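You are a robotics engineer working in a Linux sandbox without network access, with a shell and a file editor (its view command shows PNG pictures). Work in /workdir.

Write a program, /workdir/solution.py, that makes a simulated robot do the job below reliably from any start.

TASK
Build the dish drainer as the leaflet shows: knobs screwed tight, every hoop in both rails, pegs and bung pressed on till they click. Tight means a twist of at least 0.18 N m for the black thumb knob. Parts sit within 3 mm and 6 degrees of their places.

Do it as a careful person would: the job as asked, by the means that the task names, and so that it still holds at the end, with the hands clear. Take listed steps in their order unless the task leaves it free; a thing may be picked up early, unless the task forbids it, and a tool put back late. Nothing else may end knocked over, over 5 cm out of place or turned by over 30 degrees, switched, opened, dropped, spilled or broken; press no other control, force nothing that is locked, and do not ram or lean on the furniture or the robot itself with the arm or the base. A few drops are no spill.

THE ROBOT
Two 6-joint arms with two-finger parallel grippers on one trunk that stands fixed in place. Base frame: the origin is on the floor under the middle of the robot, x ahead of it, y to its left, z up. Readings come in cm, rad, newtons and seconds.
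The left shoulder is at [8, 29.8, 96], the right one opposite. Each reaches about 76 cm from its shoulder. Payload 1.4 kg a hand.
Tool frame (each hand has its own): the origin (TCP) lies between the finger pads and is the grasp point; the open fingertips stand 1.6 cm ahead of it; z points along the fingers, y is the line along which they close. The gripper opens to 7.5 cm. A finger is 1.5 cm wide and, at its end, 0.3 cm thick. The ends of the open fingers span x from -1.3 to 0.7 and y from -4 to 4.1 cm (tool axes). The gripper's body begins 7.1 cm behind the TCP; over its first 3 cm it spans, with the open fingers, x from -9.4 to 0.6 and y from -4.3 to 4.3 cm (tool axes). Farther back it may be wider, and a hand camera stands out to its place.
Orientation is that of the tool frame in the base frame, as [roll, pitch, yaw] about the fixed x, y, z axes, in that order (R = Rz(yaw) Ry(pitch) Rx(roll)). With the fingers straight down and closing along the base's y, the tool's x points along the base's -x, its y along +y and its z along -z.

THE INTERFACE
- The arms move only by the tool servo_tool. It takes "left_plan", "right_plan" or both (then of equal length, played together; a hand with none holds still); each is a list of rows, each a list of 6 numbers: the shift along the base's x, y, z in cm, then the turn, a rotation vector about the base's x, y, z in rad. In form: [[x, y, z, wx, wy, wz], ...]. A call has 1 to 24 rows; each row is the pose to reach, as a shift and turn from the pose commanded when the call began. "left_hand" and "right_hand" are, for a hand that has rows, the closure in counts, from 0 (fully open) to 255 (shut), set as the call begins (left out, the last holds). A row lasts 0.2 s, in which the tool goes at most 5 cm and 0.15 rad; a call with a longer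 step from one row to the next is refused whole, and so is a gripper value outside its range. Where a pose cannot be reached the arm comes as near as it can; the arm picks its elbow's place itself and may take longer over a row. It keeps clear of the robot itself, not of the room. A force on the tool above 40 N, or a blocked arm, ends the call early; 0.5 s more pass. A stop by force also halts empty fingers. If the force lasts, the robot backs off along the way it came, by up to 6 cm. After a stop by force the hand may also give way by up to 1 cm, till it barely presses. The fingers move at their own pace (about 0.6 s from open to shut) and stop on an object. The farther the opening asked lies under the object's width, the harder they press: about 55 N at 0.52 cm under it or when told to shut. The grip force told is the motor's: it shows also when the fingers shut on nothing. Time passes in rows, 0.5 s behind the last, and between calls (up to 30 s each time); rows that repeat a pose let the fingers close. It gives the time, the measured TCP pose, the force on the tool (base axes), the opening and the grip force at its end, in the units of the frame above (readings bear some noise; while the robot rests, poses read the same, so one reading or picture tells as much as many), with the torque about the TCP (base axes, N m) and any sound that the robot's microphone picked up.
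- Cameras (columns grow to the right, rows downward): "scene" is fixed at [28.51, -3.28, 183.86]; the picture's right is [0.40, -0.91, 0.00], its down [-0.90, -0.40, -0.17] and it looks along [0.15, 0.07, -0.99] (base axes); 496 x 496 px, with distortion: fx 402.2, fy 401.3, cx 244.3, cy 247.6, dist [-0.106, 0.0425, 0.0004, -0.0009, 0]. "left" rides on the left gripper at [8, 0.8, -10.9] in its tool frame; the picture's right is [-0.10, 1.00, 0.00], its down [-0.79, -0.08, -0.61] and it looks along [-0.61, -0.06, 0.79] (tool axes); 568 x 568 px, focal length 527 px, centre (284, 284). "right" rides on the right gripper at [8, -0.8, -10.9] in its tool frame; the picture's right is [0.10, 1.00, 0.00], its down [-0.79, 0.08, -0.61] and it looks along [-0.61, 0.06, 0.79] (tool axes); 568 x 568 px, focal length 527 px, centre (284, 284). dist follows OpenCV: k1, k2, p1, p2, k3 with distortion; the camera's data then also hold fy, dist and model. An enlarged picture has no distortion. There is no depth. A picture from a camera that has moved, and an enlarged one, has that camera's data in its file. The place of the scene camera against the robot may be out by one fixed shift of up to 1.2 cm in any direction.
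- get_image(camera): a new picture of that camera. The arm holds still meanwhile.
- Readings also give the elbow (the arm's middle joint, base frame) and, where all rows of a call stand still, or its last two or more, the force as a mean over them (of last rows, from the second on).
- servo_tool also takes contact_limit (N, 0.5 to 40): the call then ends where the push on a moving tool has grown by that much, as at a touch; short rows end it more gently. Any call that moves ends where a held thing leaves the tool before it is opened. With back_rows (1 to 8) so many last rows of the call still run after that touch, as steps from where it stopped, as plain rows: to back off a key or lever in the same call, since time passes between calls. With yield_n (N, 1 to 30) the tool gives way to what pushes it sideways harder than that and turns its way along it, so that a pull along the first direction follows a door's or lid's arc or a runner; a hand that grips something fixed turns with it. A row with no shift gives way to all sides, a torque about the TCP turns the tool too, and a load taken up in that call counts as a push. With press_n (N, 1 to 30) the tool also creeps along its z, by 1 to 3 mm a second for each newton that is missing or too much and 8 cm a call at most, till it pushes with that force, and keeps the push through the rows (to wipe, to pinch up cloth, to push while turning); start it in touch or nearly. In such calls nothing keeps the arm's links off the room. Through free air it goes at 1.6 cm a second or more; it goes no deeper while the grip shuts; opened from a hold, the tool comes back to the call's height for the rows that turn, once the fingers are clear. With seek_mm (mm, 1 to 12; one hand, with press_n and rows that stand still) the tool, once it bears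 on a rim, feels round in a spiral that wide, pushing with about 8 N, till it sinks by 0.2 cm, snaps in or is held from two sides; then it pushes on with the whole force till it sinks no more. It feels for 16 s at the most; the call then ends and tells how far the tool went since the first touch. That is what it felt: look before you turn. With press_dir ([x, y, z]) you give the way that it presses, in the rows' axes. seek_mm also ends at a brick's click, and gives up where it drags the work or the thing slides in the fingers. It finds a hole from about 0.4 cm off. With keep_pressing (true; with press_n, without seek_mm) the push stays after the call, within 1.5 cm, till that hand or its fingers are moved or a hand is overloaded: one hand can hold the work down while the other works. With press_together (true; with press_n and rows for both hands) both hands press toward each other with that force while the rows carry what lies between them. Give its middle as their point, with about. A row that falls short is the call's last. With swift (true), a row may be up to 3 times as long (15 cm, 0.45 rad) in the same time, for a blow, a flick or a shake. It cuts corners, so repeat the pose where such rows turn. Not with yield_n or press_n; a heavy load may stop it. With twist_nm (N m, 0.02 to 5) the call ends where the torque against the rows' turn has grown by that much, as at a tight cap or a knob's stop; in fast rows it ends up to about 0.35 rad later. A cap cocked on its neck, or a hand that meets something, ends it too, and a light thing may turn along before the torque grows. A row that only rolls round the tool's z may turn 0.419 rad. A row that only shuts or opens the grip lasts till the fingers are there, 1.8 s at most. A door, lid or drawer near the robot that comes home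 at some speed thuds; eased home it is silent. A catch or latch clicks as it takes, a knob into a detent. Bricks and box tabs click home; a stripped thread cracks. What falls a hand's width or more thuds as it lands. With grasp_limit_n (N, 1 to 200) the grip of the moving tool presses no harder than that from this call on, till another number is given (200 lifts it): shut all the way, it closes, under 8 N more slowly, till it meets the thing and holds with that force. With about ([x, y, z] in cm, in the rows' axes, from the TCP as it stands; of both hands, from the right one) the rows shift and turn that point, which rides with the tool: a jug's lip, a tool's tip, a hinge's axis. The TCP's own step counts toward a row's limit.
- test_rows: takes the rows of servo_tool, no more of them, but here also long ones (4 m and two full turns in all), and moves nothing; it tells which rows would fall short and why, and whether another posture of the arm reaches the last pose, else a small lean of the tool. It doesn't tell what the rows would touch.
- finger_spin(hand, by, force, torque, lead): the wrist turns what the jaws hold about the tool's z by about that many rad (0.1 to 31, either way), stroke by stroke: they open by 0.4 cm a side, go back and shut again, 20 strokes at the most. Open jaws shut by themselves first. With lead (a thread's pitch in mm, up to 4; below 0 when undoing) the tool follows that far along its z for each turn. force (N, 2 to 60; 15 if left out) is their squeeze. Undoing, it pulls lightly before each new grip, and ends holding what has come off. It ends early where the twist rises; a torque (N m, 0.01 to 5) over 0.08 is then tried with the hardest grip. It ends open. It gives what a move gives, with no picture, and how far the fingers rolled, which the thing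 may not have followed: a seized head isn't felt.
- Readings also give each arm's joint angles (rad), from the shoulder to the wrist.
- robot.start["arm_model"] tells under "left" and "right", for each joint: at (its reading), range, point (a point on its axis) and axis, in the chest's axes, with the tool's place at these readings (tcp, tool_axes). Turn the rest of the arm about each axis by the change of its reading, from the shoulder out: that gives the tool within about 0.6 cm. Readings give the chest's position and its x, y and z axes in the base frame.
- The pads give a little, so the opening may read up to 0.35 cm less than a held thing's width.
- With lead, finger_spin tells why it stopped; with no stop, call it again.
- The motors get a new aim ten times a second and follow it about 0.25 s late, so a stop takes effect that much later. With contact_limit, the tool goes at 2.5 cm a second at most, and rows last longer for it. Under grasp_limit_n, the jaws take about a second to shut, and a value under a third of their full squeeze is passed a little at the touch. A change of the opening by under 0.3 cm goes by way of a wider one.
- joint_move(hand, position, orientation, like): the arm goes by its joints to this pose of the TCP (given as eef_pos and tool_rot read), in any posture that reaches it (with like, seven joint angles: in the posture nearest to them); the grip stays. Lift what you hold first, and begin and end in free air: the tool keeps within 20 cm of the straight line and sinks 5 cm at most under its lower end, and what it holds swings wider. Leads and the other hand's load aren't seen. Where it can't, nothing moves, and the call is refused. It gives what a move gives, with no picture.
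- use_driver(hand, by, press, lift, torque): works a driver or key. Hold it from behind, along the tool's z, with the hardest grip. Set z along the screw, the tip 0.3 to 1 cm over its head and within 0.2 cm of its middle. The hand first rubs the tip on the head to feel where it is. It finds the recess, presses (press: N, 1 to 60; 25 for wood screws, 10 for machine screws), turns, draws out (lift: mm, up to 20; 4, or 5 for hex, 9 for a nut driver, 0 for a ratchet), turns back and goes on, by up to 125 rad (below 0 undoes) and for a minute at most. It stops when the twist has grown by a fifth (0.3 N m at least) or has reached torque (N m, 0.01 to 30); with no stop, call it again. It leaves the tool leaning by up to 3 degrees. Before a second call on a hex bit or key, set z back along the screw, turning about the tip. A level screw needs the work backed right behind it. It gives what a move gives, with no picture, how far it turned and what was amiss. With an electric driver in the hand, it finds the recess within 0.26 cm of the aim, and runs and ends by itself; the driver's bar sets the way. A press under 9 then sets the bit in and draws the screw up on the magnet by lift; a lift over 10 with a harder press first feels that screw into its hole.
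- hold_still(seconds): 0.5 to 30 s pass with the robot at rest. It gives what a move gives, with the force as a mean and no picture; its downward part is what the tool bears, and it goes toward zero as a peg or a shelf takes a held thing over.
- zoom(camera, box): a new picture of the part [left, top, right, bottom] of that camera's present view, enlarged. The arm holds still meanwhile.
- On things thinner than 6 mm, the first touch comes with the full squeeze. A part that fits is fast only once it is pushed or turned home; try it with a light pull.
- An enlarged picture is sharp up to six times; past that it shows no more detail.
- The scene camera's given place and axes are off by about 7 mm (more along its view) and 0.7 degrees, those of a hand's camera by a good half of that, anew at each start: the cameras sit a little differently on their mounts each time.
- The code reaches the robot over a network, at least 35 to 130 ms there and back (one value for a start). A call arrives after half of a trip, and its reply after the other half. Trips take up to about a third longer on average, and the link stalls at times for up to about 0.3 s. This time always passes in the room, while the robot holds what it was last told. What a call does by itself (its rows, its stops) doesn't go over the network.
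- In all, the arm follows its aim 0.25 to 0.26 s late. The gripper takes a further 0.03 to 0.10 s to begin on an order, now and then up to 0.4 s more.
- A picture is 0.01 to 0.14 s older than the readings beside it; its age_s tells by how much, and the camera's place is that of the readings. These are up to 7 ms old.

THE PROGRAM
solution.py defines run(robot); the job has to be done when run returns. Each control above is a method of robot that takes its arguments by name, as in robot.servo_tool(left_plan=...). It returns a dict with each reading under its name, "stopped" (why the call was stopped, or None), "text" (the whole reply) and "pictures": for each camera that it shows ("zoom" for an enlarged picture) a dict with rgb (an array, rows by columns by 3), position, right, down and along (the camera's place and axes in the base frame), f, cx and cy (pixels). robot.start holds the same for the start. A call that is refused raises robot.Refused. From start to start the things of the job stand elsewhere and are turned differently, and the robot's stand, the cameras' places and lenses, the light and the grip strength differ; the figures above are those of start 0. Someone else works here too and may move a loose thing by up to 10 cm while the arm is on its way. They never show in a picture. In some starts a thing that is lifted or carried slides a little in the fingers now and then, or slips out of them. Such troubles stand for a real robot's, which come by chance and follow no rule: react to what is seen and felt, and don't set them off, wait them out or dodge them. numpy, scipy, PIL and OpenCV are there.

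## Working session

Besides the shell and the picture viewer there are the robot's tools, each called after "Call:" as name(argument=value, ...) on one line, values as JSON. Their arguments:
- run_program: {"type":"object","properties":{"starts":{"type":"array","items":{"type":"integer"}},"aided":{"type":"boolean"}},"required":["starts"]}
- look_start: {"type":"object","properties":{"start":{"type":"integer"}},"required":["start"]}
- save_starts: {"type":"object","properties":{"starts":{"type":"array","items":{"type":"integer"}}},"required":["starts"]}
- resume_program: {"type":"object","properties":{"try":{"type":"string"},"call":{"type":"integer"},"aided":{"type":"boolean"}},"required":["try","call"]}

Start 0 reads:
time_s: 0.0
left_eef_pos: [28.06, 28.03, 101.55]
left_tool_rot: [3.135, 0.005, 3.133]
left_contact_force: [-1.7, 1.1, 0.3]
left_torque: [0.04, -0.01, -0.01]
left_gripper_width: 7.49
left_grasp_force: 0.1
left_joint angles: [0.08, -0.023, 0.0, 1.707, 1.452, 1.578, 0.072]
left_elbow: [7.47, 29.92, 122.45]
right_eef_pos: [29.85, -39.24, 96.04]
right_tool_rot: [-3.135, -0.01, 3.131]
right_contact_force: [0.7, 0.1, 0.3]
right_torque: [-0.02, 0.05, 0.0]
right_gripper_width: 7.5
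right_grasp_force: 0.1
right_joint angles: [-0.312, 0.106, 0.0, 1.792, 1.25, 1.58, -0.302]
right_elbow: [10.83, -31.57, 122.1]
chest position: [-0.0, 0.0, 96.0]
chest axes: [[1.0, 0.0, 0.0], [0.0, 1.0, 0.0], [0.0, 0.0, 1.0]]
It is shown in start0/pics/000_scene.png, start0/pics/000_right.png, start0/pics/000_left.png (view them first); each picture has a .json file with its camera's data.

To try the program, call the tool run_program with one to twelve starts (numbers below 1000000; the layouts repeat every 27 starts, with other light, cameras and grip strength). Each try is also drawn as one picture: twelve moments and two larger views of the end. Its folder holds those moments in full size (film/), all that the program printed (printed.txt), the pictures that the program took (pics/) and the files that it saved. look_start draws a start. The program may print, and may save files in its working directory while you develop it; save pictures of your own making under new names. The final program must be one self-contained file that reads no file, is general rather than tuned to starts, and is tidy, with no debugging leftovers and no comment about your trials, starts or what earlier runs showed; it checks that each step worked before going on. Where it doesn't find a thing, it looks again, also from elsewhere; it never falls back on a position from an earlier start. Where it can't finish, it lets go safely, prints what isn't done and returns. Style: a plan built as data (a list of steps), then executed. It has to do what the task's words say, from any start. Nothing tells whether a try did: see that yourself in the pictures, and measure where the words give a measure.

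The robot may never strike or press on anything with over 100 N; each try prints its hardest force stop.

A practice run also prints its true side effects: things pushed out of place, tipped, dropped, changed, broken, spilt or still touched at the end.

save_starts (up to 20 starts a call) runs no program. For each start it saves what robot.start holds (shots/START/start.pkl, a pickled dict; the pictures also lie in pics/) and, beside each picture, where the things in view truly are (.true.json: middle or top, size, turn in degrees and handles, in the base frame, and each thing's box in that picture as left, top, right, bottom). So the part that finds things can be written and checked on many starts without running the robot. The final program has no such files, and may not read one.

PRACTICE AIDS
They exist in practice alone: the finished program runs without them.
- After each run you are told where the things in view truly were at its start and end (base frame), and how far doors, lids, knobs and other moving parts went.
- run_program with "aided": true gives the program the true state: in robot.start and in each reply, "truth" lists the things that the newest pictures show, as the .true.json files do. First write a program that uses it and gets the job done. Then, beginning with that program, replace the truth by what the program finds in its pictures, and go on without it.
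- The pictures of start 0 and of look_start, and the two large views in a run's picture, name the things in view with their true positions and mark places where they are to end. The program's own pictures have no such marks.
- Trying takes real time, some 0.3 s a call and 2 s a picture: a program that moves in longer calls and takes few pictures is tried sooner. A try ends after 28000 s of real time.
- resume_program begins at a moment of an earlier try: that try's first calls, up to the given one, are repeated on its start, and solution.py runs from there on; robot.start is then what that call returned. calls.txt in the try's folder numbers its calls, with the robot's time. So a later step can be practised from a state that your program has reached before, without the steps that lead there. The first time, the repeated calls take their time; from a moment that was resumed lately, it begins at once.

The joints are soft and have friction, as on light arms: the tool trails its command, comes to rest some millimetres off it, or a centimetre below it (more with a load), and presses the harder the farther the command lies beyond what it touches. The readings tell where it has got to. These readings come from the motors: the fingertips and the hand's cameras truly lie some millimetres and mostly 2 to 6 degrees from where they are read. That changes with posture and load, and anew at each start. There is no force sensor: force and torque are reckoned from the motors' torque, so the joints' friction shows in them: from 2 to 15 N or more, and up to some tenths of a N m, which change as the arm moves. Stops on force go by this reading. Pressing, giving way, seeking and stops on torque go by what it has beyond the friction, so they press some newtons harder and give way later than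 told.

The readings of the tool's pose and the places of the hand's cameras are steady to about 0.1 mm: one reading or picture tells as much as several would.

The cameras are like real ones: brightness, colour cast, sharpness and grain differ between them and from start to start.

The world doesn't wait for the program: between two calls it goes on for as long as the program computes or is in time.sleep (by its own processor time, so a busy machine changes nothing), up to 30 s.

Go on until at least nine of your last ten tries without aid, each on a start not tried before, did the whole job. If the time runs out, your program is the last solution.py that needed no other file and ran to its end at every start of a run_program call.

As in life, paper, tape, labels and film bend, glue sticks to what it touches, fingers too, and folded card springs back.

```bash
cd /workdir; ls -laR . | head -50; cat start0/pics/*.json; nproc; free -g; python3 -V
```

```text
.:
total 16
drwxr-xr-x  4 agent agent 4096 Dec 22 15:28 .
drwxr-xr-x 22 root  root  4096 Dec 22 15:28 ..
drwxr-xr-x  2 agent agent 4096 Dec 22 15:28 pics
drwxr-xr-x  3 agent agent 4096 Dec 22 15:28 start0

./pics:
total 8
drwxr-xr-x 2 agent agent 4096 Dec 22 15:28 .
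drwxr-xr-x 4 agent agent 4096 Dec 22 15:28 ..

./start0:
total 12
drwxr-xr-x 3 agent agent 4096 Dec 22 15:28 .
drwxr-xr-x 4 agent agent 4096 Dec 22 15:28 ..
drwxr-xr-x 2 agent agent 4096 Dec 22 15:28 pics

./start0/pics:
total 1132
drwxr-xr-x 2 agent agent   4096 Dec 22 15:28 .
drwxr-xr-x 3 agent agent   4096 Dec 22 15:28 ..
-rw-r--r-- 1 agent agent    195 Jan  1  1970 000_left.json
-rw-r--r-- 1 agent agent 398002 Jan  1  1970 000_left.png
-rw-r--r-- 1 agent agent    198 Jan  1  1970 000_right.json
-rw-r--r-- 1 agent agent 349300 Jan  1  1970 000_right.png
-rw-r--r-- 1 agent agent    274 Jan  1  1970 000_scene.json
-rw-r--r-- 1 agent agent 382681 Jan  1  1970 000_scene.png
{"position": [19.92, 28.66, 112.5], "right": [0.1047, 0.9945, 0.0068], "down": [0.7831, -0.0867, 0.6158], "along": [0.613, -0.0591, -0.7879], "f": 526.6, "cx": 284.0, "cy": 284.0, "age_s": 0.035}{"position": [21.95, -39.84, 107.05], "right": [-0.0877, 0.9961, -0.0064], "down": [0.7939, 0.0738, 0.6036], "along": [0.6018, 0.0479, -0.7973], "f": 526.6, "cx": 284.0, "cy": 284.0, "age_s": 0.043}{"position": [28.51, -3.28, 183.86], "right": [0.4038, -0.9149, 0.0], "down": [-0.9021, -0.3982, -0.1664], "along": [0.1522, 0.0672, -0.9861], "f": 402.2, "cx": 244.3, "cy": 247.6, "fy": 401.3, "dist": [-0.106, 0.0425, 0.0004, -0.0009, 0], "model": "radial", "age_s": 0.108}2
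               total        used        free      shared  buff/cache   available
Mem:               3           0           3           0           0           3
Swap:              0           0           0
Python 3.13.15
```

View /workdir/start0/pics/000_scene.png

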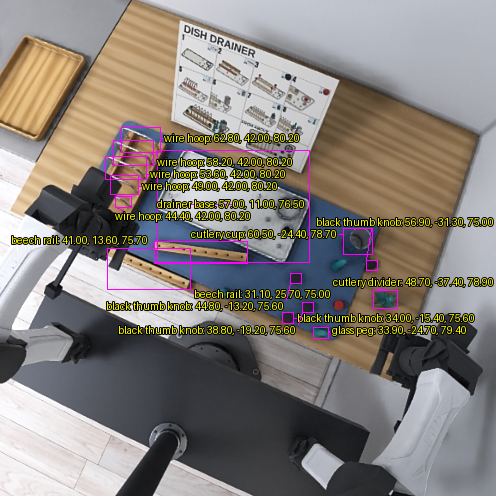

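View /workdir/start0/pics/000_right.png

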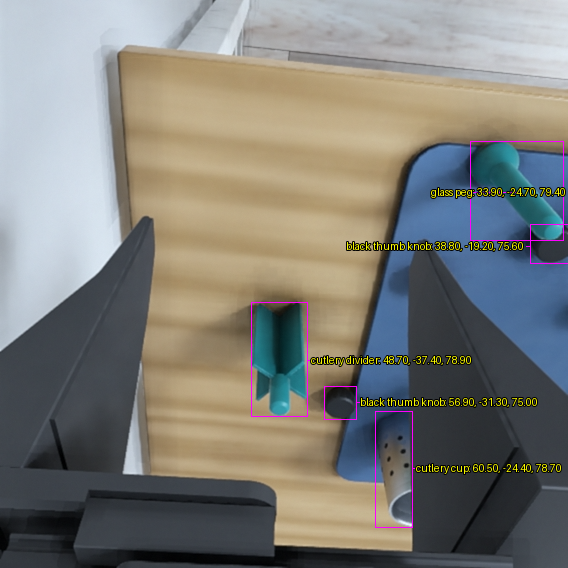

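View /workdir/start0/pics/000_left.png

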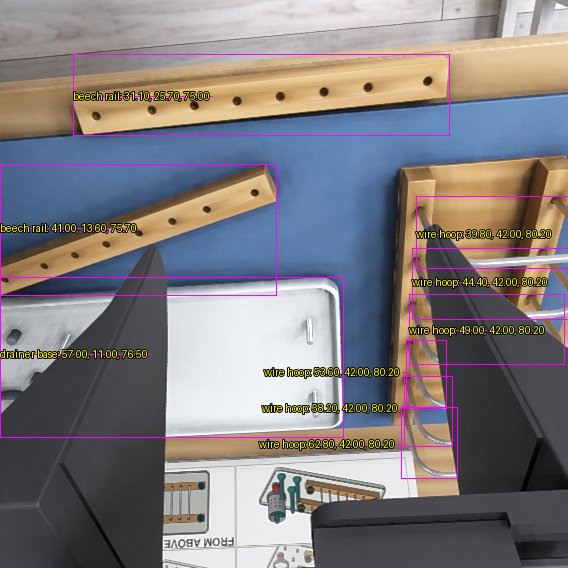

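```bash
cd /workdir; cat > solution.py <<'EOF'
import numpy as np
from PIL import Image
def run(robot):
    s=robot.start
    print({k:(v if k not in('pictures',) else None) for k,v in s.items()})
    for i,b in enumerate([[165,10,345,190],[170,15,260,105],[250,45,340,135],[165,70,255,160],[235,90,325,180],[150,140,320,310],[270,210,410,350],[90,110,200,220]]):
        r=robot.zoom(camera='scene',box=b)
        print(r['text'])
        p=r['pictures']['zoom']
        print({k:v for k,v in p.items() if k!='rgb'},p['rgb'].shape)
EOF
```

```text
(no output)
```

Call:
run_program(starts=[0], aided=true)

```text
start 0: the program ran to its end; ended at 1 s after 8 calls; force stops 0; side effects: none; picture: runs/001_start0/film.png
truly, at the start (base frame, cm): drainer base middle [57.0, 11.0, 76.5], turned -90.0 degrees; beech rail middle [31.1, 25.7, 75.0], turned 91.0 degrees; beech rail middle [41.0, 13.6, 75.7], turned 106.0 degrees; wire hoop middle [39.8, 42.0, 80.2], turned -90.0 degrees; wire hoop middle [44.4, 42.0, 80.2], turned -90.0 degrees; wire hoop middle [49.0, 42.0, 80.2], turned -90.0 degrees; wire hoop middle [53.6, 42.0, 80.2], turned -90.0 degrees; wire hoop middle [58.2, 42.0, 80.2], turned -90.0 degrees; wire hoop middle [62.8, 42.0, 80.2], turned -90.0 degrees; cutlery cup middle [60.5, -24.4, 78.7], turned -116.0 degrees; cutlery divider middle [48.7, -37.4, 78.9], turned 144.0 degrees; black thumb knob middle [44.8, -13.2, 75.6], turned -120.0 degrees; black thumb knob middle [34.0, -15.4, 75.6], turned 89.0 degrees; black thumb knob middle [56.9, -31.3, 75.0], turned -179.0 degrees; black thumb knob middle [38.8, -19.2, 75.6], turned 41.0 degrees; glass peg middle [33.9, -24.7, 79.4], turned 9.0 degrees
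truly, at the end (base frame, cm): drainer base middle [57.0, 11.0, 76.5], turned -90.0 degrees; beech rail middle [31.1, 25.7, 75.0], turned 91.0 degrees; beech rail middle [41.0, 13.6, 75.7], turned 106.0 degrees; wire hoop middle [39.8, 42.0, 80.2], turned -90.0 degrees; wire hoop middle [44.4, 42.0, 80.2], turned -90.0 degrees; wire hoop middle [49.0, 42.0, 80.2], turned -90.0 degrees; wire hoop middle [53.6, 42.0, 80.2], turned -90.0 degrees; wire hoop middle [58.2, 42.0, 80.2], turned -90.0 degrees; wire hoop middle [62.8, 42.0, 80.2], turned -90.0 degrees; cutlery cup middle [60.5, -24.4, 78.7], turned -116.0 degrees; cutlery divider middle [48.7, -37.4, 78.9], turned 144.0 degrees; black thumb knob middle [44.8, -13.2, 75.6], turned -120.0 degrees; black thumb knob middle [34.0, -15.4, 75.6], turned 89.0 degrees; black thumb knob middle [56.9, -31.3, 75.0], turned -179.0 degrees; black thumb knob middle [38.8, -19.2, 75.6], turned 41.0 degrees; glass peg middle [33.9, -24.7, 79.4], turned 9.0 degrees
e, False], 'tcp': [29.87, -39.25, 0.02], 'tool_axes': [[-0.9999, 0.0108, 0.0099], [0.0107, 0.9999, -0.0063], [-0.01, -0.0062, -0.9999]]}}}
2.61 times; it has an f, cx and cy of its own
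{'position': array([ 28.51,  -3.28, 183.86]), 'right': array([ 0.4038, -0.9149,  0.    ]), 'down': array([-0.9021, -0.3982, -0.1664]), 'along': array([ 0.1522,  0.0672, -0.9861]), 'f': 1048.6, 'cx': 218.0, 'cy': 646.8, 'age_s': 0.065} (496, 496, 3)
5.12 times; it has an f, cx and cy of its own
{'position': array([ 28.51,  -3.28, 183.86]), 'right': array([ 0.4038, -0.9149,  0.    ]), 'down': array([-0.9021, -0.3982, -0.1664]), 'along': array([ 0.1522,  0.0672, -0.9861]), 'f': 2058.6, 'cx': 402.7, 'cy': 1237.4, 'age_s': 0.099} (496, 496, 3)
5.17 times; it has an f, cx and cy of its own
{'position': array([ 28.51,  -3.28, 183.86]), 'right': array([ 0.4038, -0.9149,  0.    ]), 'down': array([-0.9021, -0.3982, -0.1664]), 'along': array([ 0.1522,  0.0672, -0.9861]), 'f': 2081.0, 'cx': -22.8, 'cy': 1084.7, 'age_s': 0.096} (496, 496, 3)
5.27 times; it has an f, cx and cy of its own
{'position': array([ 28.51,  -3.28, 183.86]), 'right': array([ 0.4038, -0.9149,  0.    ]), 'down': array([-0.9021, -0.3982, -0.1664]), 'along': array([ 0.1522,  0.0672, -0.9861]), 'f': 2121.4, 'cx': 432.9, 'cy': 961.6, 'age_s': 0.063} (496, 496, 3)
5.32 times; it has an f, cx and cy of its own
{'position': array([ 28.51,  -3.28, 183.86]), 'right': array([ 0.4038, -0.9149,  0.    ]), 'down': array([-0.9021, -0.3982, -0.1664]), 'along': array([ 0.1522,  0.0672, -0.9861]), 'f': 2139.2, 'cx': 53.6, 'cy': 857.6, 'age_s': 0.107} (496, 496, 3)
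2.88 times; it has an f, cx and cy of its own
{'position': array([ 28.51,  -3.28, 183.86]), 'right': array([ 0.4038, -0.9149,  0.    ]), 'down': array([-0.9021, -0.3982, -0.1664]), 'along': array([ 0.1522,  0.0672, -0.9861]), 'f': 1157.7, 'cx': 275.1, 'cy': 314.4, 'age_s': 0.104} (496, 496, 3)
3.44 times; it has an f, cx and cy of its own
{'position': array([ 28.51,  -3.28, 183.86]), 'right': array([ 0.4038, -0.9149,  0.    ]), 'down': array([-0.9021, -0.3982, -0.1664]), 'along': array([ 0.1522,  0.0672, -0.9861]), 'f': 1384.3, 'cx': -88.8, 'cy': 133.3, 'age_s': 0.071} (496, 496, 3)
4.36 times; it has an f, cx and cy of its own
{'position': array([ 28.51,  -3.28, 183.86]), 'right': array([ 0.4038, -0.9149,  0.    ]), 'down': array([-0.9021, -0.3982, -0.1664]), 'along': array([ 0.1522,  0.0672, -0.9861]), 'f': 1751.7, 'cx': 689.3, 'cy': 616.5, 'age_s': 0.105} (496, 496, 3)
```

Call:
save_starts(starts=[0,1,2,3,4,5,6,7,8,9,10,11,12,13])

```text
shots/0: start.pkl, pics/000_scene.true.json, pics/000_right.true.json, pics/000_left.true.json
shots/1: start.pkl, pics/000_scene.true.json, pics/000_right.true.json, pics/000_left.true.json
shots/2: start.pkl, pics/000_scene.true.json, pics/000_right.true.json, pics/000_left.true.json
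shots/3: start.pkl, pics/000_scene.true.json, pics/000_right.true.json, pics/000_left.true.json
shots/4: start.pkl, pics/000_scene.true.json, pics/000_right.true.json, pics/000_left.true.json
shots/5: start.pkl, pics/000_scene.true.json, pics/000_right.true.json, pics/000_left.true.json
shots/6: start.pkl, pics/000_scene.true.json, pics/000_right.true.json, pics/000_left.true.json
shots/7: start.pkl, pics/000_scene.true.json, pics/000_right.true.json, pics/000_left.true.json
shots/8: start.pkl, pics/000_scene.true.json, pics/000_right.true.json, pics/000_left.true.json
shots/9: start.pkl, pics/000_scene.true.json, pics/000_right.true.json, pics/000_left.true.json
shots/10: start.pkl, pics/000_scene.true.json, pics/000_right.true.json, pics/000_left.true.json
shots/11: start.pkl, pics/000_scene.true.json, pics/000_right.true.json, pics/000_left.true.json
shots/12: start.pkl, pics/000_scene.true.json, pics/000_right.true.json, pics/000_left.true.json
shots/13: start.pkl, pics/000_scene.true.json, pics/000_right.true.json, pics/000_left.true.json
```

```bash
cd /workdir; ls -R runs/001_start0; cat runs/001_start0/calls.txt; head -c 12000 runs/001_start0/printed.txt; cat shots/0/pics/000_scene.true.json
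```

```text
runs/001_start0:
calls.txt
film
film.png
pics
printed.txt
solution.py

runs/001_start0/film:
00_0s.png
01_0s.png
02_0s.png
03_0s.png
04_0s.png
05_0s.png
06_1s.png
07_1s.png
08_1s.png
09_1s.png
10_1s.png
11_1s.png

runs/001_start0/pics:
000_left.json
000_left.png
000_right.json
000_right.png
000_scene.json
000_scene.png
001_zoom.json
001_zoom.png
002_zoom.json
002_zoom.png
003_zoom.json
003_zoom.png
004_zoom.json
004_zoom.png
005_zoom.json
005_zoom.png
006_zoom.json
006_zoom.png
007_zoom.json
007_zoom.png
008_zoom.json
008_zoom.png
1 0.1 s zoom
2 0.2 s zoom
3 0.3 s zoom
4 0.4 s zoom
5 0.5 s zoom
6 0.7 s zoom
7 0.8 s zoom
8 0.9 s zoom
{'stopped': None, 'text': 'time_s: 0.0\nleft_eef_pos: [28.06, 28.03, 101.55]\nleft_tool_rot: [3.135, 0.005, 3.133]\nleft_contact_force: [-1.7, 1.1, 0.3]\nleft_torque: [0.04, -0.01, -0.01]\nleft_gripper_width: 7.49\nleft_grasp_force: 0.1\nleft_joint angles: [0.08, -0.023, 0.0, 1.707, 1.452, 1.578, 0.072]\nleft_elbow: [7.47, 29.92, 122.45]\nright_eef_pos: [29.85, -39.24, 96.04]\nright_tool_rot: [-3.135, -0.01, 3.131]\nright_contact_force: [0.7, 0.1, 0.3]\nright_torque: [-0.02, 0.05, 0.0]\nright_gripper_width: 7.5\nright_grasp_force: 0.1\nright_joint angles: [-0.312, 0.106, 0.0, 1.792, 1.25, 1.58, -0.302]\nright_elbow: [10.83, -31.57, 122.1]\nchest position: [-0.0, 0.0, 96.0]\nchest axes: [[1.0, 0.0, 0.0], [0.0, 1.0, 0.0], [0.0, 0.0, 1.0]]', 'time_s': 0.0, 'left_eef_pos': [28.06, 28.03, 101.55], 'left_tool_rot': [3.135, 0.005, 3.133], 'left_contact_force': [-1.7, 1.1, 0.3], 'left_torque': [0.04, -0.01, -0.01], 'left_gripper_width': 7.49, 'left_grasp_force': 0.1, 'left_joint angles': [0.08, -0.023, 0.0, 1.707, 1.452, 1.578, 0.072], 'left_elbow': [7.47, 29.92, 122.45], 'right_eef_pos': [29.85, -39.24, 96.04], 'right_tool_rot': [-3.135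, -0.01, 3.131], 'right_contact_force': [0.7, 0.1, 0.3], 'right_torque': [-0.02, 0.05, 0.0], 'right_gripper_width': 7.5, 'right_grasp_force': 0.1, 'right_joint angles': [-0.312, 0.106, 0.0, 1.792, 1.25, 1.58, -0.302], 'right_elbow': [10.83, -31.57, 122.1], 'chest position': [-0.0, 0.0, 96.0], 'chest axes': [[1.0, 0.0, 0.0], [0.0, 1.0, 0.0], [0.0, 0.0, 1.0]], 'truth': [{'name': 'drainer base', 'centre': [57.0, 11.0, 76.5], 'size': [39.6, 19.6, 3.7], 'yaw': -90.0, 'tilt': 0, 'foot_top_z': [74.7, 78.4]}, {'name': 'beech rail', 'centre': [31.1, 25.7, 75.0], 'size': [25.6, 2.4, 2.0], 'yaw': 91.0, 'tilt': 0, 'foot_top_z': [74.0, 76.0]}, {'name': 'beech rail', 'centre': [41.0, 13.6, 75.7], 'size': [25.6, 2.4, 2.0], 'yaw': 106.0, 'tilt': 0, 'foot_top_z': [74.7, 76.7]}, {'name': 'wire hoop', 'centre': [39.8, 42.0, 80.2], 'size': [10.6, 0.5, 10.3], 'yaw': -90.0, 'tilt': 2, 'foot_top_z': [75.1, 85.4]}, {'name': 'wire hoop', 'centre': [44.4, 42.0, 80.2], 'size': [10.6, 0.5, 10.3], 'yaw': -90.0, 'tilt': 2, 'foot_top_z': [75.1, 85.4]}, {'name': 'wire hoop', 'centre': [49.0, 42.0, 80.2], 'size': [10.6, 0.5, 10.3], 'yaw': -90.0, 'tilt': 2, 'foot_top_z': [75.1, 85.4]}, {'name': 'wire hoop', 'centre': [53.6, 42.0, 80.2], 'size': [10.6, 0.5, 10.3], 'yaw': -90.0, 'tilt': 2, 'foot_top_z': [75.1, 85.4]}, {'name': 'wire hoop', 'centre': [58.2, 42.0, 80.2], 'size': [10.6, 0.5, 10.3], 'yaw': -90.0, 'tilt': 2, 'foot_top_z': [75.1, 85.4]}, {'name': 'wire hoop', 'centre': [62.8, 42.0, 80.2], 'size': [10.6, 0.5, 10.3], 'yaw': -90.0, 'tilt': 2, 'foot_top_z': [75.1, 85.4]}, {'name': 'cutlery cup', 'centre': [60.5, -24.4, 78.7], 'size': [5.8, 5.8, 8.0], 'yaw': -116.0, 'tilt': 0, 'foot_top_z': [74.7, 82.7]}, {'name': 'cutlery divider', 'centre': [48.7, -37.4, 78.9], 'size': [5.0, 5.0, 9.8], 'yaw': 144.0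, 'tilt': 0, 'foot_top_z': [74.0, 83.8]}, {'name': 'black thumb knob', 'centre': [44.8, -13.2, 75.6], 'size': [2.7, 2.7, 1.8], 'yaw': -120.0, 'tilt': 0, 'foot_top_z': [74.7, 76.5]}, {'name': 'black thumb knob', 'centre': [34.0, -15.4, 75.6], 'size': [2.7, 2.7, 1.8], 'yaw': 89.0, 'tilt': 0, 'foot_top_z': [74.7, 76.5]}, {'name': 'black thumb knob', 'centre': [56.9, -31.3, 75.0], 'size': [2.7, 2.7, 1.8], 'yaw': -179.0, 'tilt': 3, 'foot_top_z': [74.0, 76.0]}, {'name': 'black thumb knob', 'centre': [38.8, -19.2, 75.6], 'size': [2.7, 2.7, 1.8], 'yaw': 41.0, 'tilt': 0, 'foot_top_z': [74.7, 76.5]}, {'name': 'glass peg', 'centre': [33.9, -24.7, 79.4], 'size': [3.0, 2.9, 9.4], 'yaw': 9.0, 'tilt': 0, 'foot_top_z': [74.7, 84.1]}], 'pictures': None, 'arm_model': {'left': {'at': [0.07959, -0.02339, 0.0, 1.70711, 1.45281, 1.57813, 0.07173], 'range': [[-2.58309, 3.01942], [-1.53589, 2.05949], [0.0, 0.0], [0.03491, 3.05433], [-1.53589, 1.53589], [0.03491, 3.10669], [-2.05949, 2.05949]], 'point': [[6.0, 30.0, -4.09], [7.99, 29.84, 0.0], [7.99, 29.84, 0.0], [7.38, 29.89, 26.39], [32.32, 27.9, 29.59], [36.29, 27.58, 22.21], [32.38, 27.92, 18.66]], 'axis': [[0.0, 0.0, -1.0], [0.0796, 0.9968, 0.0], [0.0, 0.0, 0.0], [0.0796, 0.9968, 0.0], [0.0796, 0.9968, 0.0], [0.9968, -0.0796, 0.0051], [-0.0056, -0.007, 1.0]], 'slides': [False, False, False, False, False, False, False], 'tcp': [28.05, 28.05, 5.54], 'tool_axes': [[-1.0, 0.0079, -0.0056], [0.0079, 0.9999, 0.007], [0.0056, 0.007, -1.0]]}, 'right': {'at': [-0.31259, 0.10699, 0.0, 1.79298, 1.24931, 1.57987, -0.30177], 'range': [[-2.58309, 3.01942], [-1.53589, 2.05949], [0.0, 0.0], [0.03491, 3.05433], [-1.53589, 1.53589], [0.03491, 3.10669], [-2.05949, 2.05949]], 'point': [[6.0, -30.0, -4.09], [7.9, -30.61, 0.0], [7.9, -30.61, 0.0], [10.59, -31.48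, 26.25], [34.49, -39.2, 24.01], [38.2, -40.4, 16.58], [34.4, -39.21, 13.08]], 'axis': [[0.0, 0.0, 1.0], [0.3075, 0.9516, 0.0], [0.0, 0.0, 0.0], [0.3075, 0.9516, 0.0], [0.3075, 0.9516, 0.0], [-0.9515, 0.3075, 0.0076], [-0.01, -0.0062, -0.9999]], 'slides': [False, False, False, False, False, False, False], 'tcp': [29.87, -39.25, 0.02], 'tool_axes': [[-0.9999, 0.0108, 0.0099], [0.0107, 0.9999, -0.0063], [-0.01, -0.0062, -0.9999]]}}}
2.61 times; it has an f, cx and cy of its own
{'position': array([ 28.51,  -3.28, 183.86]), 'right': array([ 0.4038, -0.9149,  0.    ]), 'down': array([-0.9021, -0.3982, -0.1664]), 'along': array([ 0.1522,  0.0672, -0.9861]), 'f': 1048.6, 'cx': 218.0, 'cy': 646.8, 'age_s': 0.065} (496, 496, 3)
5.12 times; it has an f, cx and cy of its own
{'position': array([ 28.51,  -3.28, 183.86]), 'right': array([ 0.4038, -0.9149,  0.    ]), 'down': array([-0.9021, -0.3982, -0.1664]), 'along': array([ 0.1522,  0.0672, -0.9861]), 'f': 2058.6, 'cx': 402.7, 'cy': 1237.4, 'age_s': 0.099} (496, 496, 3)
5.17 times; it has an f, cx and cy of its own
{'position': array([ 28.51,  -3.28, 183.86]), 'right': array([ 0.4038, -0.9149,  0.    ]), 'down': array([-0.9021, -0.3982, -0.1664]), 'along': array([ 0.1522,  0.0672, -0.9861]), 'f': 2081.0, 'cx': -22.8, 'cy': 1084.7, 'age_s': 0.096} (496, 496, 3)
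5.27 times; it has an f, cx and cy of its own
{'position': array([ 28.51,  -3.28, 183.86]), 'right': array([ 0.4038, -0.9149,  0.    ]), 'down': array([-0.9021, -0.3982, -0.1664]), 'along': array([ 0.1522,  0.0672, -0.9861]), 'f': 2121.4, 'cx': 432.9, 'cy': 961.6, 'age_s': 0.063} (496, 496, 3)
5.32 times; it has an f, cx and cy of its own
{'position': array([ 28.51,  -3.28, 183.86]), 'right': array([ 0.4038, -0.9149,  0.    ]), 'down': array([-0.9021, -0.3982, -0.1664]), 'along': array([ 0.1522,  0.0672, -0.9861]), 'f': 2139.2, 'cx': 53.6, 'cy': 857.6, 'age_s': 0.107} (496, 496, 3)
2.88 times; it has an f, cx and cy of its own
{'position': array([ 28.51,  -3.28, 183.86]), 'right': array([ 0.4038, -0.9149,  0.    ]), 'down': array([-0.9021, -0.3982, -0.1664]), 'along': array([ 0.1522,  0.0672, -0.9861]), 'f': 1157.7, 'cx': 275.1, 'cy': 314.4, 'age_s': 0.104} (496, 496, 3)
3.44 times; it has an f, cx and cy of its own
{'position': array([ 28.51,  -3.28, 183.86]), 'right': array([ 0.4038, -0.9149,  0.    ]), 'down': array([-0.9021, -0.3982, -0.1664]), 'along': array([ 0.1522,  0.0672, -0.9861]), 'f': 1384.3, 'cx': -88.8, 'cy': 133.3, 'age_s': 0.071} (496, 496, 3)
4.36 times; it has an f, cx and cy of its own
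{'position': array([ 28.51,  -3.28, 183.86]), 'right': array([ 0.4038, -0.9149,  0.    ]), 'down': array([-0.9021, -0.3982, -0.1664]), 'along': array([ 0.1522,  0.0672, -0.9861]), 'f': 1751.7, 'cx': 689.3, 'cy': 616.5, 'age_s': 0.105} (496, 496, 3)
{"time_s": 0.0, "things": [{"name": "drainer base", "centre": [57.0, 11.0, 76.5], "size": [39.6, 19.6, 3.7], "yaw": -90.0, "tilt": 0, "foot_top_z": [74.7, 78.4], "box": [157, 150, 309, 262]}, {"name": "beech rail", "centre": [31.1, 25.7, 75.0], "size": [25.6, 2.4, 2.0], "yaw": 91.0, "tilt": 0, "foot_top_z": [74.0, 76.0], "box": [107, 248, 190, 289]}, {"name": "beech rail", "centre": [41.0, 13.6, 75.7], "size": [25.6, 2.4, 2.0], "yaw": 106.0, "tilt": 0, "foot_top_z": [74.7, 76.7], "box": [154, 241, 247, 263]}, {"name": "wire hoop", "centre": [39.8, 42.0, 80.2], "size": [10.6, 0.5, 10.3], "yaw": -90.0, "tilt": 2, "foot_top_z": [75.1, 85.4]}, {"name": "wire hoop", "centre": [44.4, 42.0, 80.2], "size": [10.6, 0.5, 10.3], "yaw": -90.0, "tilt": 2, "foot_top_z": [75.1, 85.4], "box": [115, 196, 131, 207]}, {"name": "wire hoop", "centre": [49.0, 42.0, 80.2], "size": [10.6, 0.5, 10.3], "yaw": -90.0, "tilt": 2, "foot_top_z": [75.1, 85.4], "box": [110, 175, 138, 194]}, {"name": "wire hoop", "centre": [53.6, 42.0, 80.2], "size": [10.6, 0.5, 10.3], "yaw": -90.0, "tilt": 2, "foot_top_z": [75.1, 85.4], "box": [105, 156, 146, 179]}, {"name": "wire hoop", "centre": [58.2, 42.0, 80.2], "size": [10.6, 0.5, 10.3], "yaw": -90.0, "tilt": 2, "foot_top_z": [75.1, 85.4], "box": [113, 140, 153, 165]}, {"name": "wire hoop", "centre": [62.8, 42.0, 80.2], "size": [10.6, 0.5, 10.3], "yaw": -90.0, "tilt": 2, "foot_top_z": [75.1, 85.4], "box": [121, 127, 160, 152]}, {"name": "cutlery cup", "centre": [60.5, -24.4, 78.7], "size": [5.8, 5.8, 8.0], "yaw": -116.0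, "tilt": 0, "foot_top_z": [74.7, 82.7], "box": [343, 228, 372, 254]}, {"name": "cutlery divider", "centre": [48.7, -37.4, 78.9], "size": [5.0, 5.0, 9.8], "yaw": 144.0, "tilt": 0, "foot_top_z": [74.0, 83.8], "box": [373, 290, 397, 308]}, {"name": "black thumb knob", "centre": [44.8, -13.2, 75.6], "size": [2.7, 2.7, 1.8], "yaw": -120.0, "tilt": 0, "foot_top_z": [74.7, 76.5], "box": [290, 273, 301, 283]}, {"name": "black thumb knob", "centre": [34.0, -15.4, 75.6], "size": [2.7, 2.7, 1.8], "yaw": 89.0, "tilt": 0, "foot_top_z": [74.7, 76.5], "box": [282, 312, 293, 323]}, {"name": "black thumb knob", "centre": [56.9, -31.3, 75.0], "size": [2.7, 2.7, 1.8], "yaw": -179.0, "tilt": 3, "foot_top_z": [74.0, 76.0], "box": [366, 260, 377, 270]}, {"name": "black thumb knob", "centre": [38.8, -19.2, 75.6], "size": [2.7, 2.7, 1.8], "yaw": 41.0, "tilt": 0, "foot_top_z": [74.7, 76.5], "box": [302, 302, 313, 312]}, {"name": "glass peg", "centre": [33.9, -24.7, 79.4], "size": [3.0, 2.9, 9.4], "yaw": 9.0, "tilt": 0, "foot_top_z": [74.7, 84.1], "box": [313, 327, 328, 338]}]}
```

View /workdir/runs/001_start0/film.png

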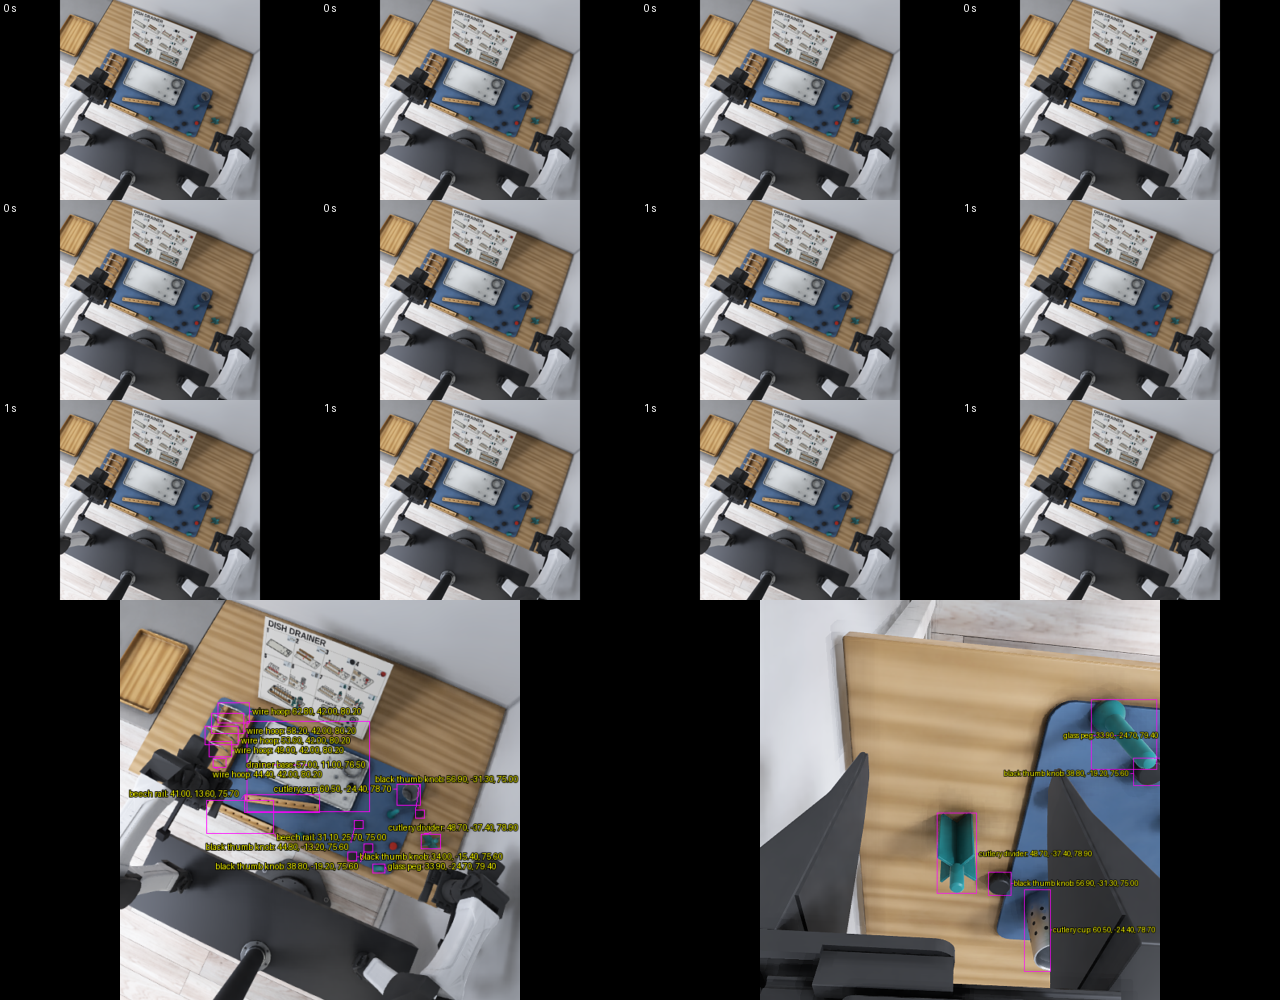

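```bash
cd /workdir; mkdir -p dev tmp; cat > dev/mont.py <<'EOF'
import sys
from PIL import Image, ImageDraw
def mont(files,out,cols=2,size=None):
    ims=[Image.open(f).convert('RGB') for f in files]
    if size: ims=[i.resize((size,int(size*i.height/i.width)),Image.LANCZOS) for i in ims]
    w=max(i.width for i in ims);h=max(i.height for i in ims)
    rows=(len(ims)+cols-1)//cols
    M=Image.new('RGB',(w*cols,h*rows))
    for k,i in enumerate(ims):
        M.paste(i,(w*(k%cols),h*(k//cols)))
        ImageDraw.Draw(M).text((w*(k%cols)+3,h*(k//cols)+3),'/'.join(files[k].split('/')[-3:]),fill=(255,0,0))
    M.save(out)
if __name__=='__main__':
    mont(sys.argv[4:],sys.argv[1],int(sys.argv[2]),int(sys.argv[3]) or None)
EOF
python3 dev/mont.py tmp/a.png 2 700 runs/001_start0/pics/00[2-5]_zoom.png; python3 dev/mont.py tmp/b.png 2 600 runs/001_start0/pics/00[1678]_zoom.png
```

```text
(no output)
```

View /workdir/tmp/a.png

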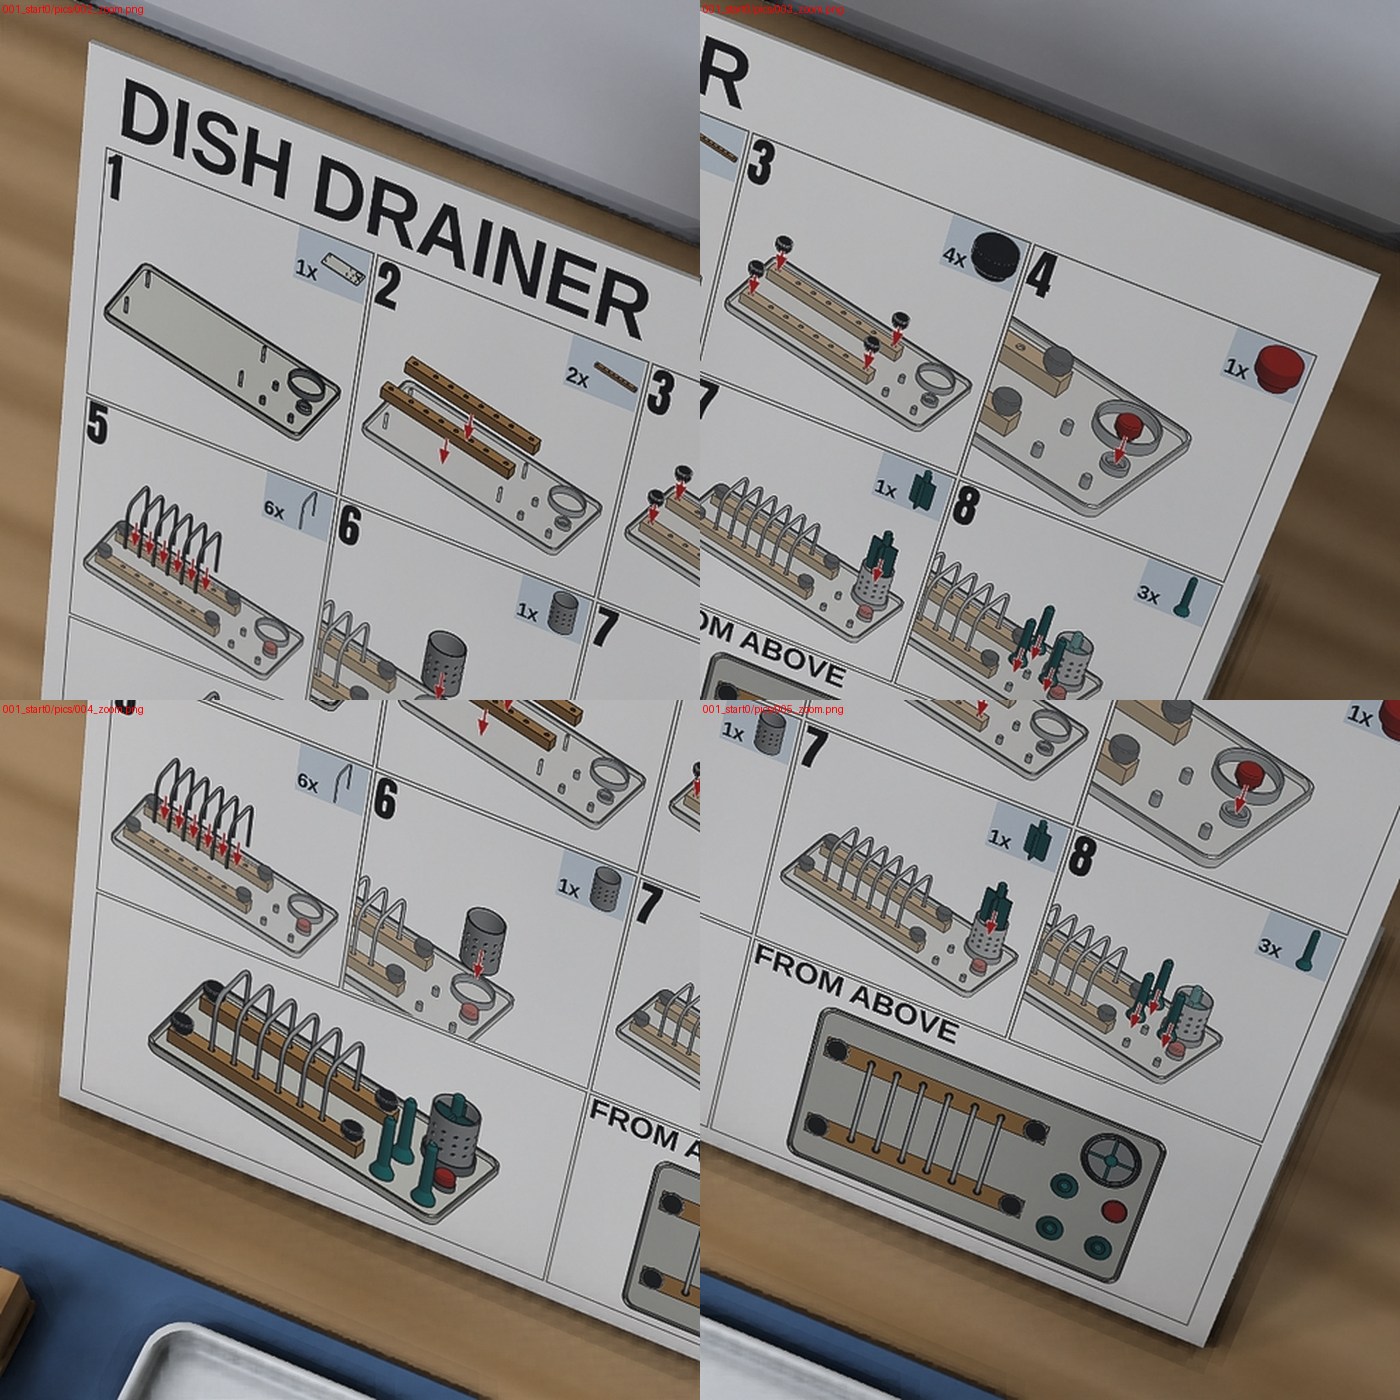

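View /workdir/tmp/b.png

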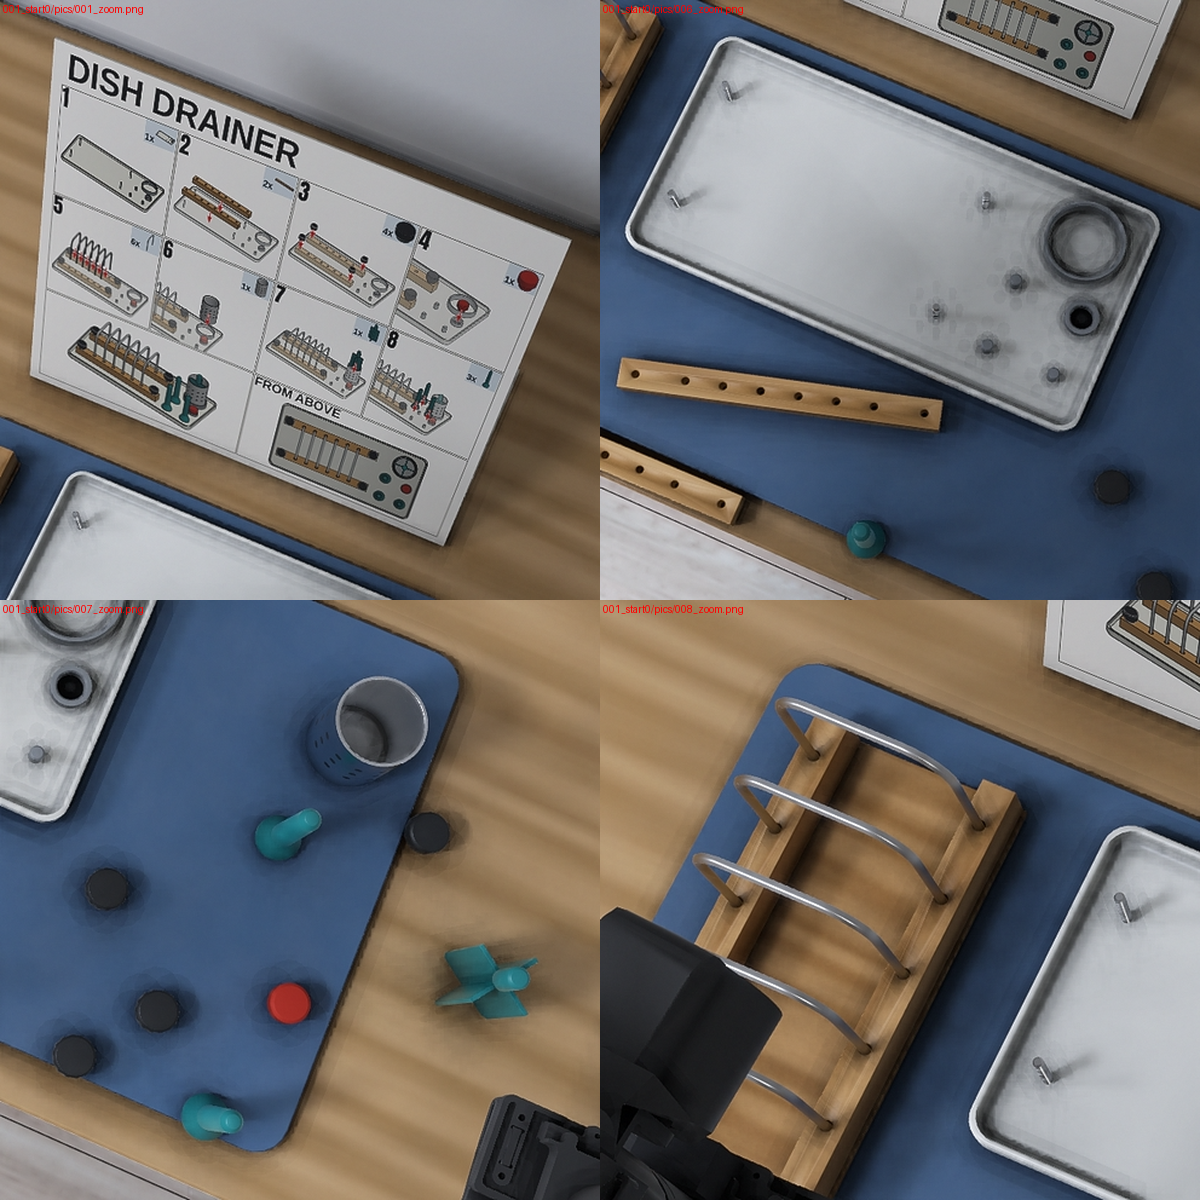

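Call:
save_starts(starts=[14,15,16])

```text
shots/14: start.pkl, pics/000_scene.true.json, pics/000_right.true.json, pics/000_left.true.json
shots/15: start.pkl, pics/000_scene.true.json, pics/000_right.true.json, pics/000_left.true.json
shots/16: start.pkl, pics/000_scene.true.json, pics/000_right.true.json, pics/000_left.true.json
```

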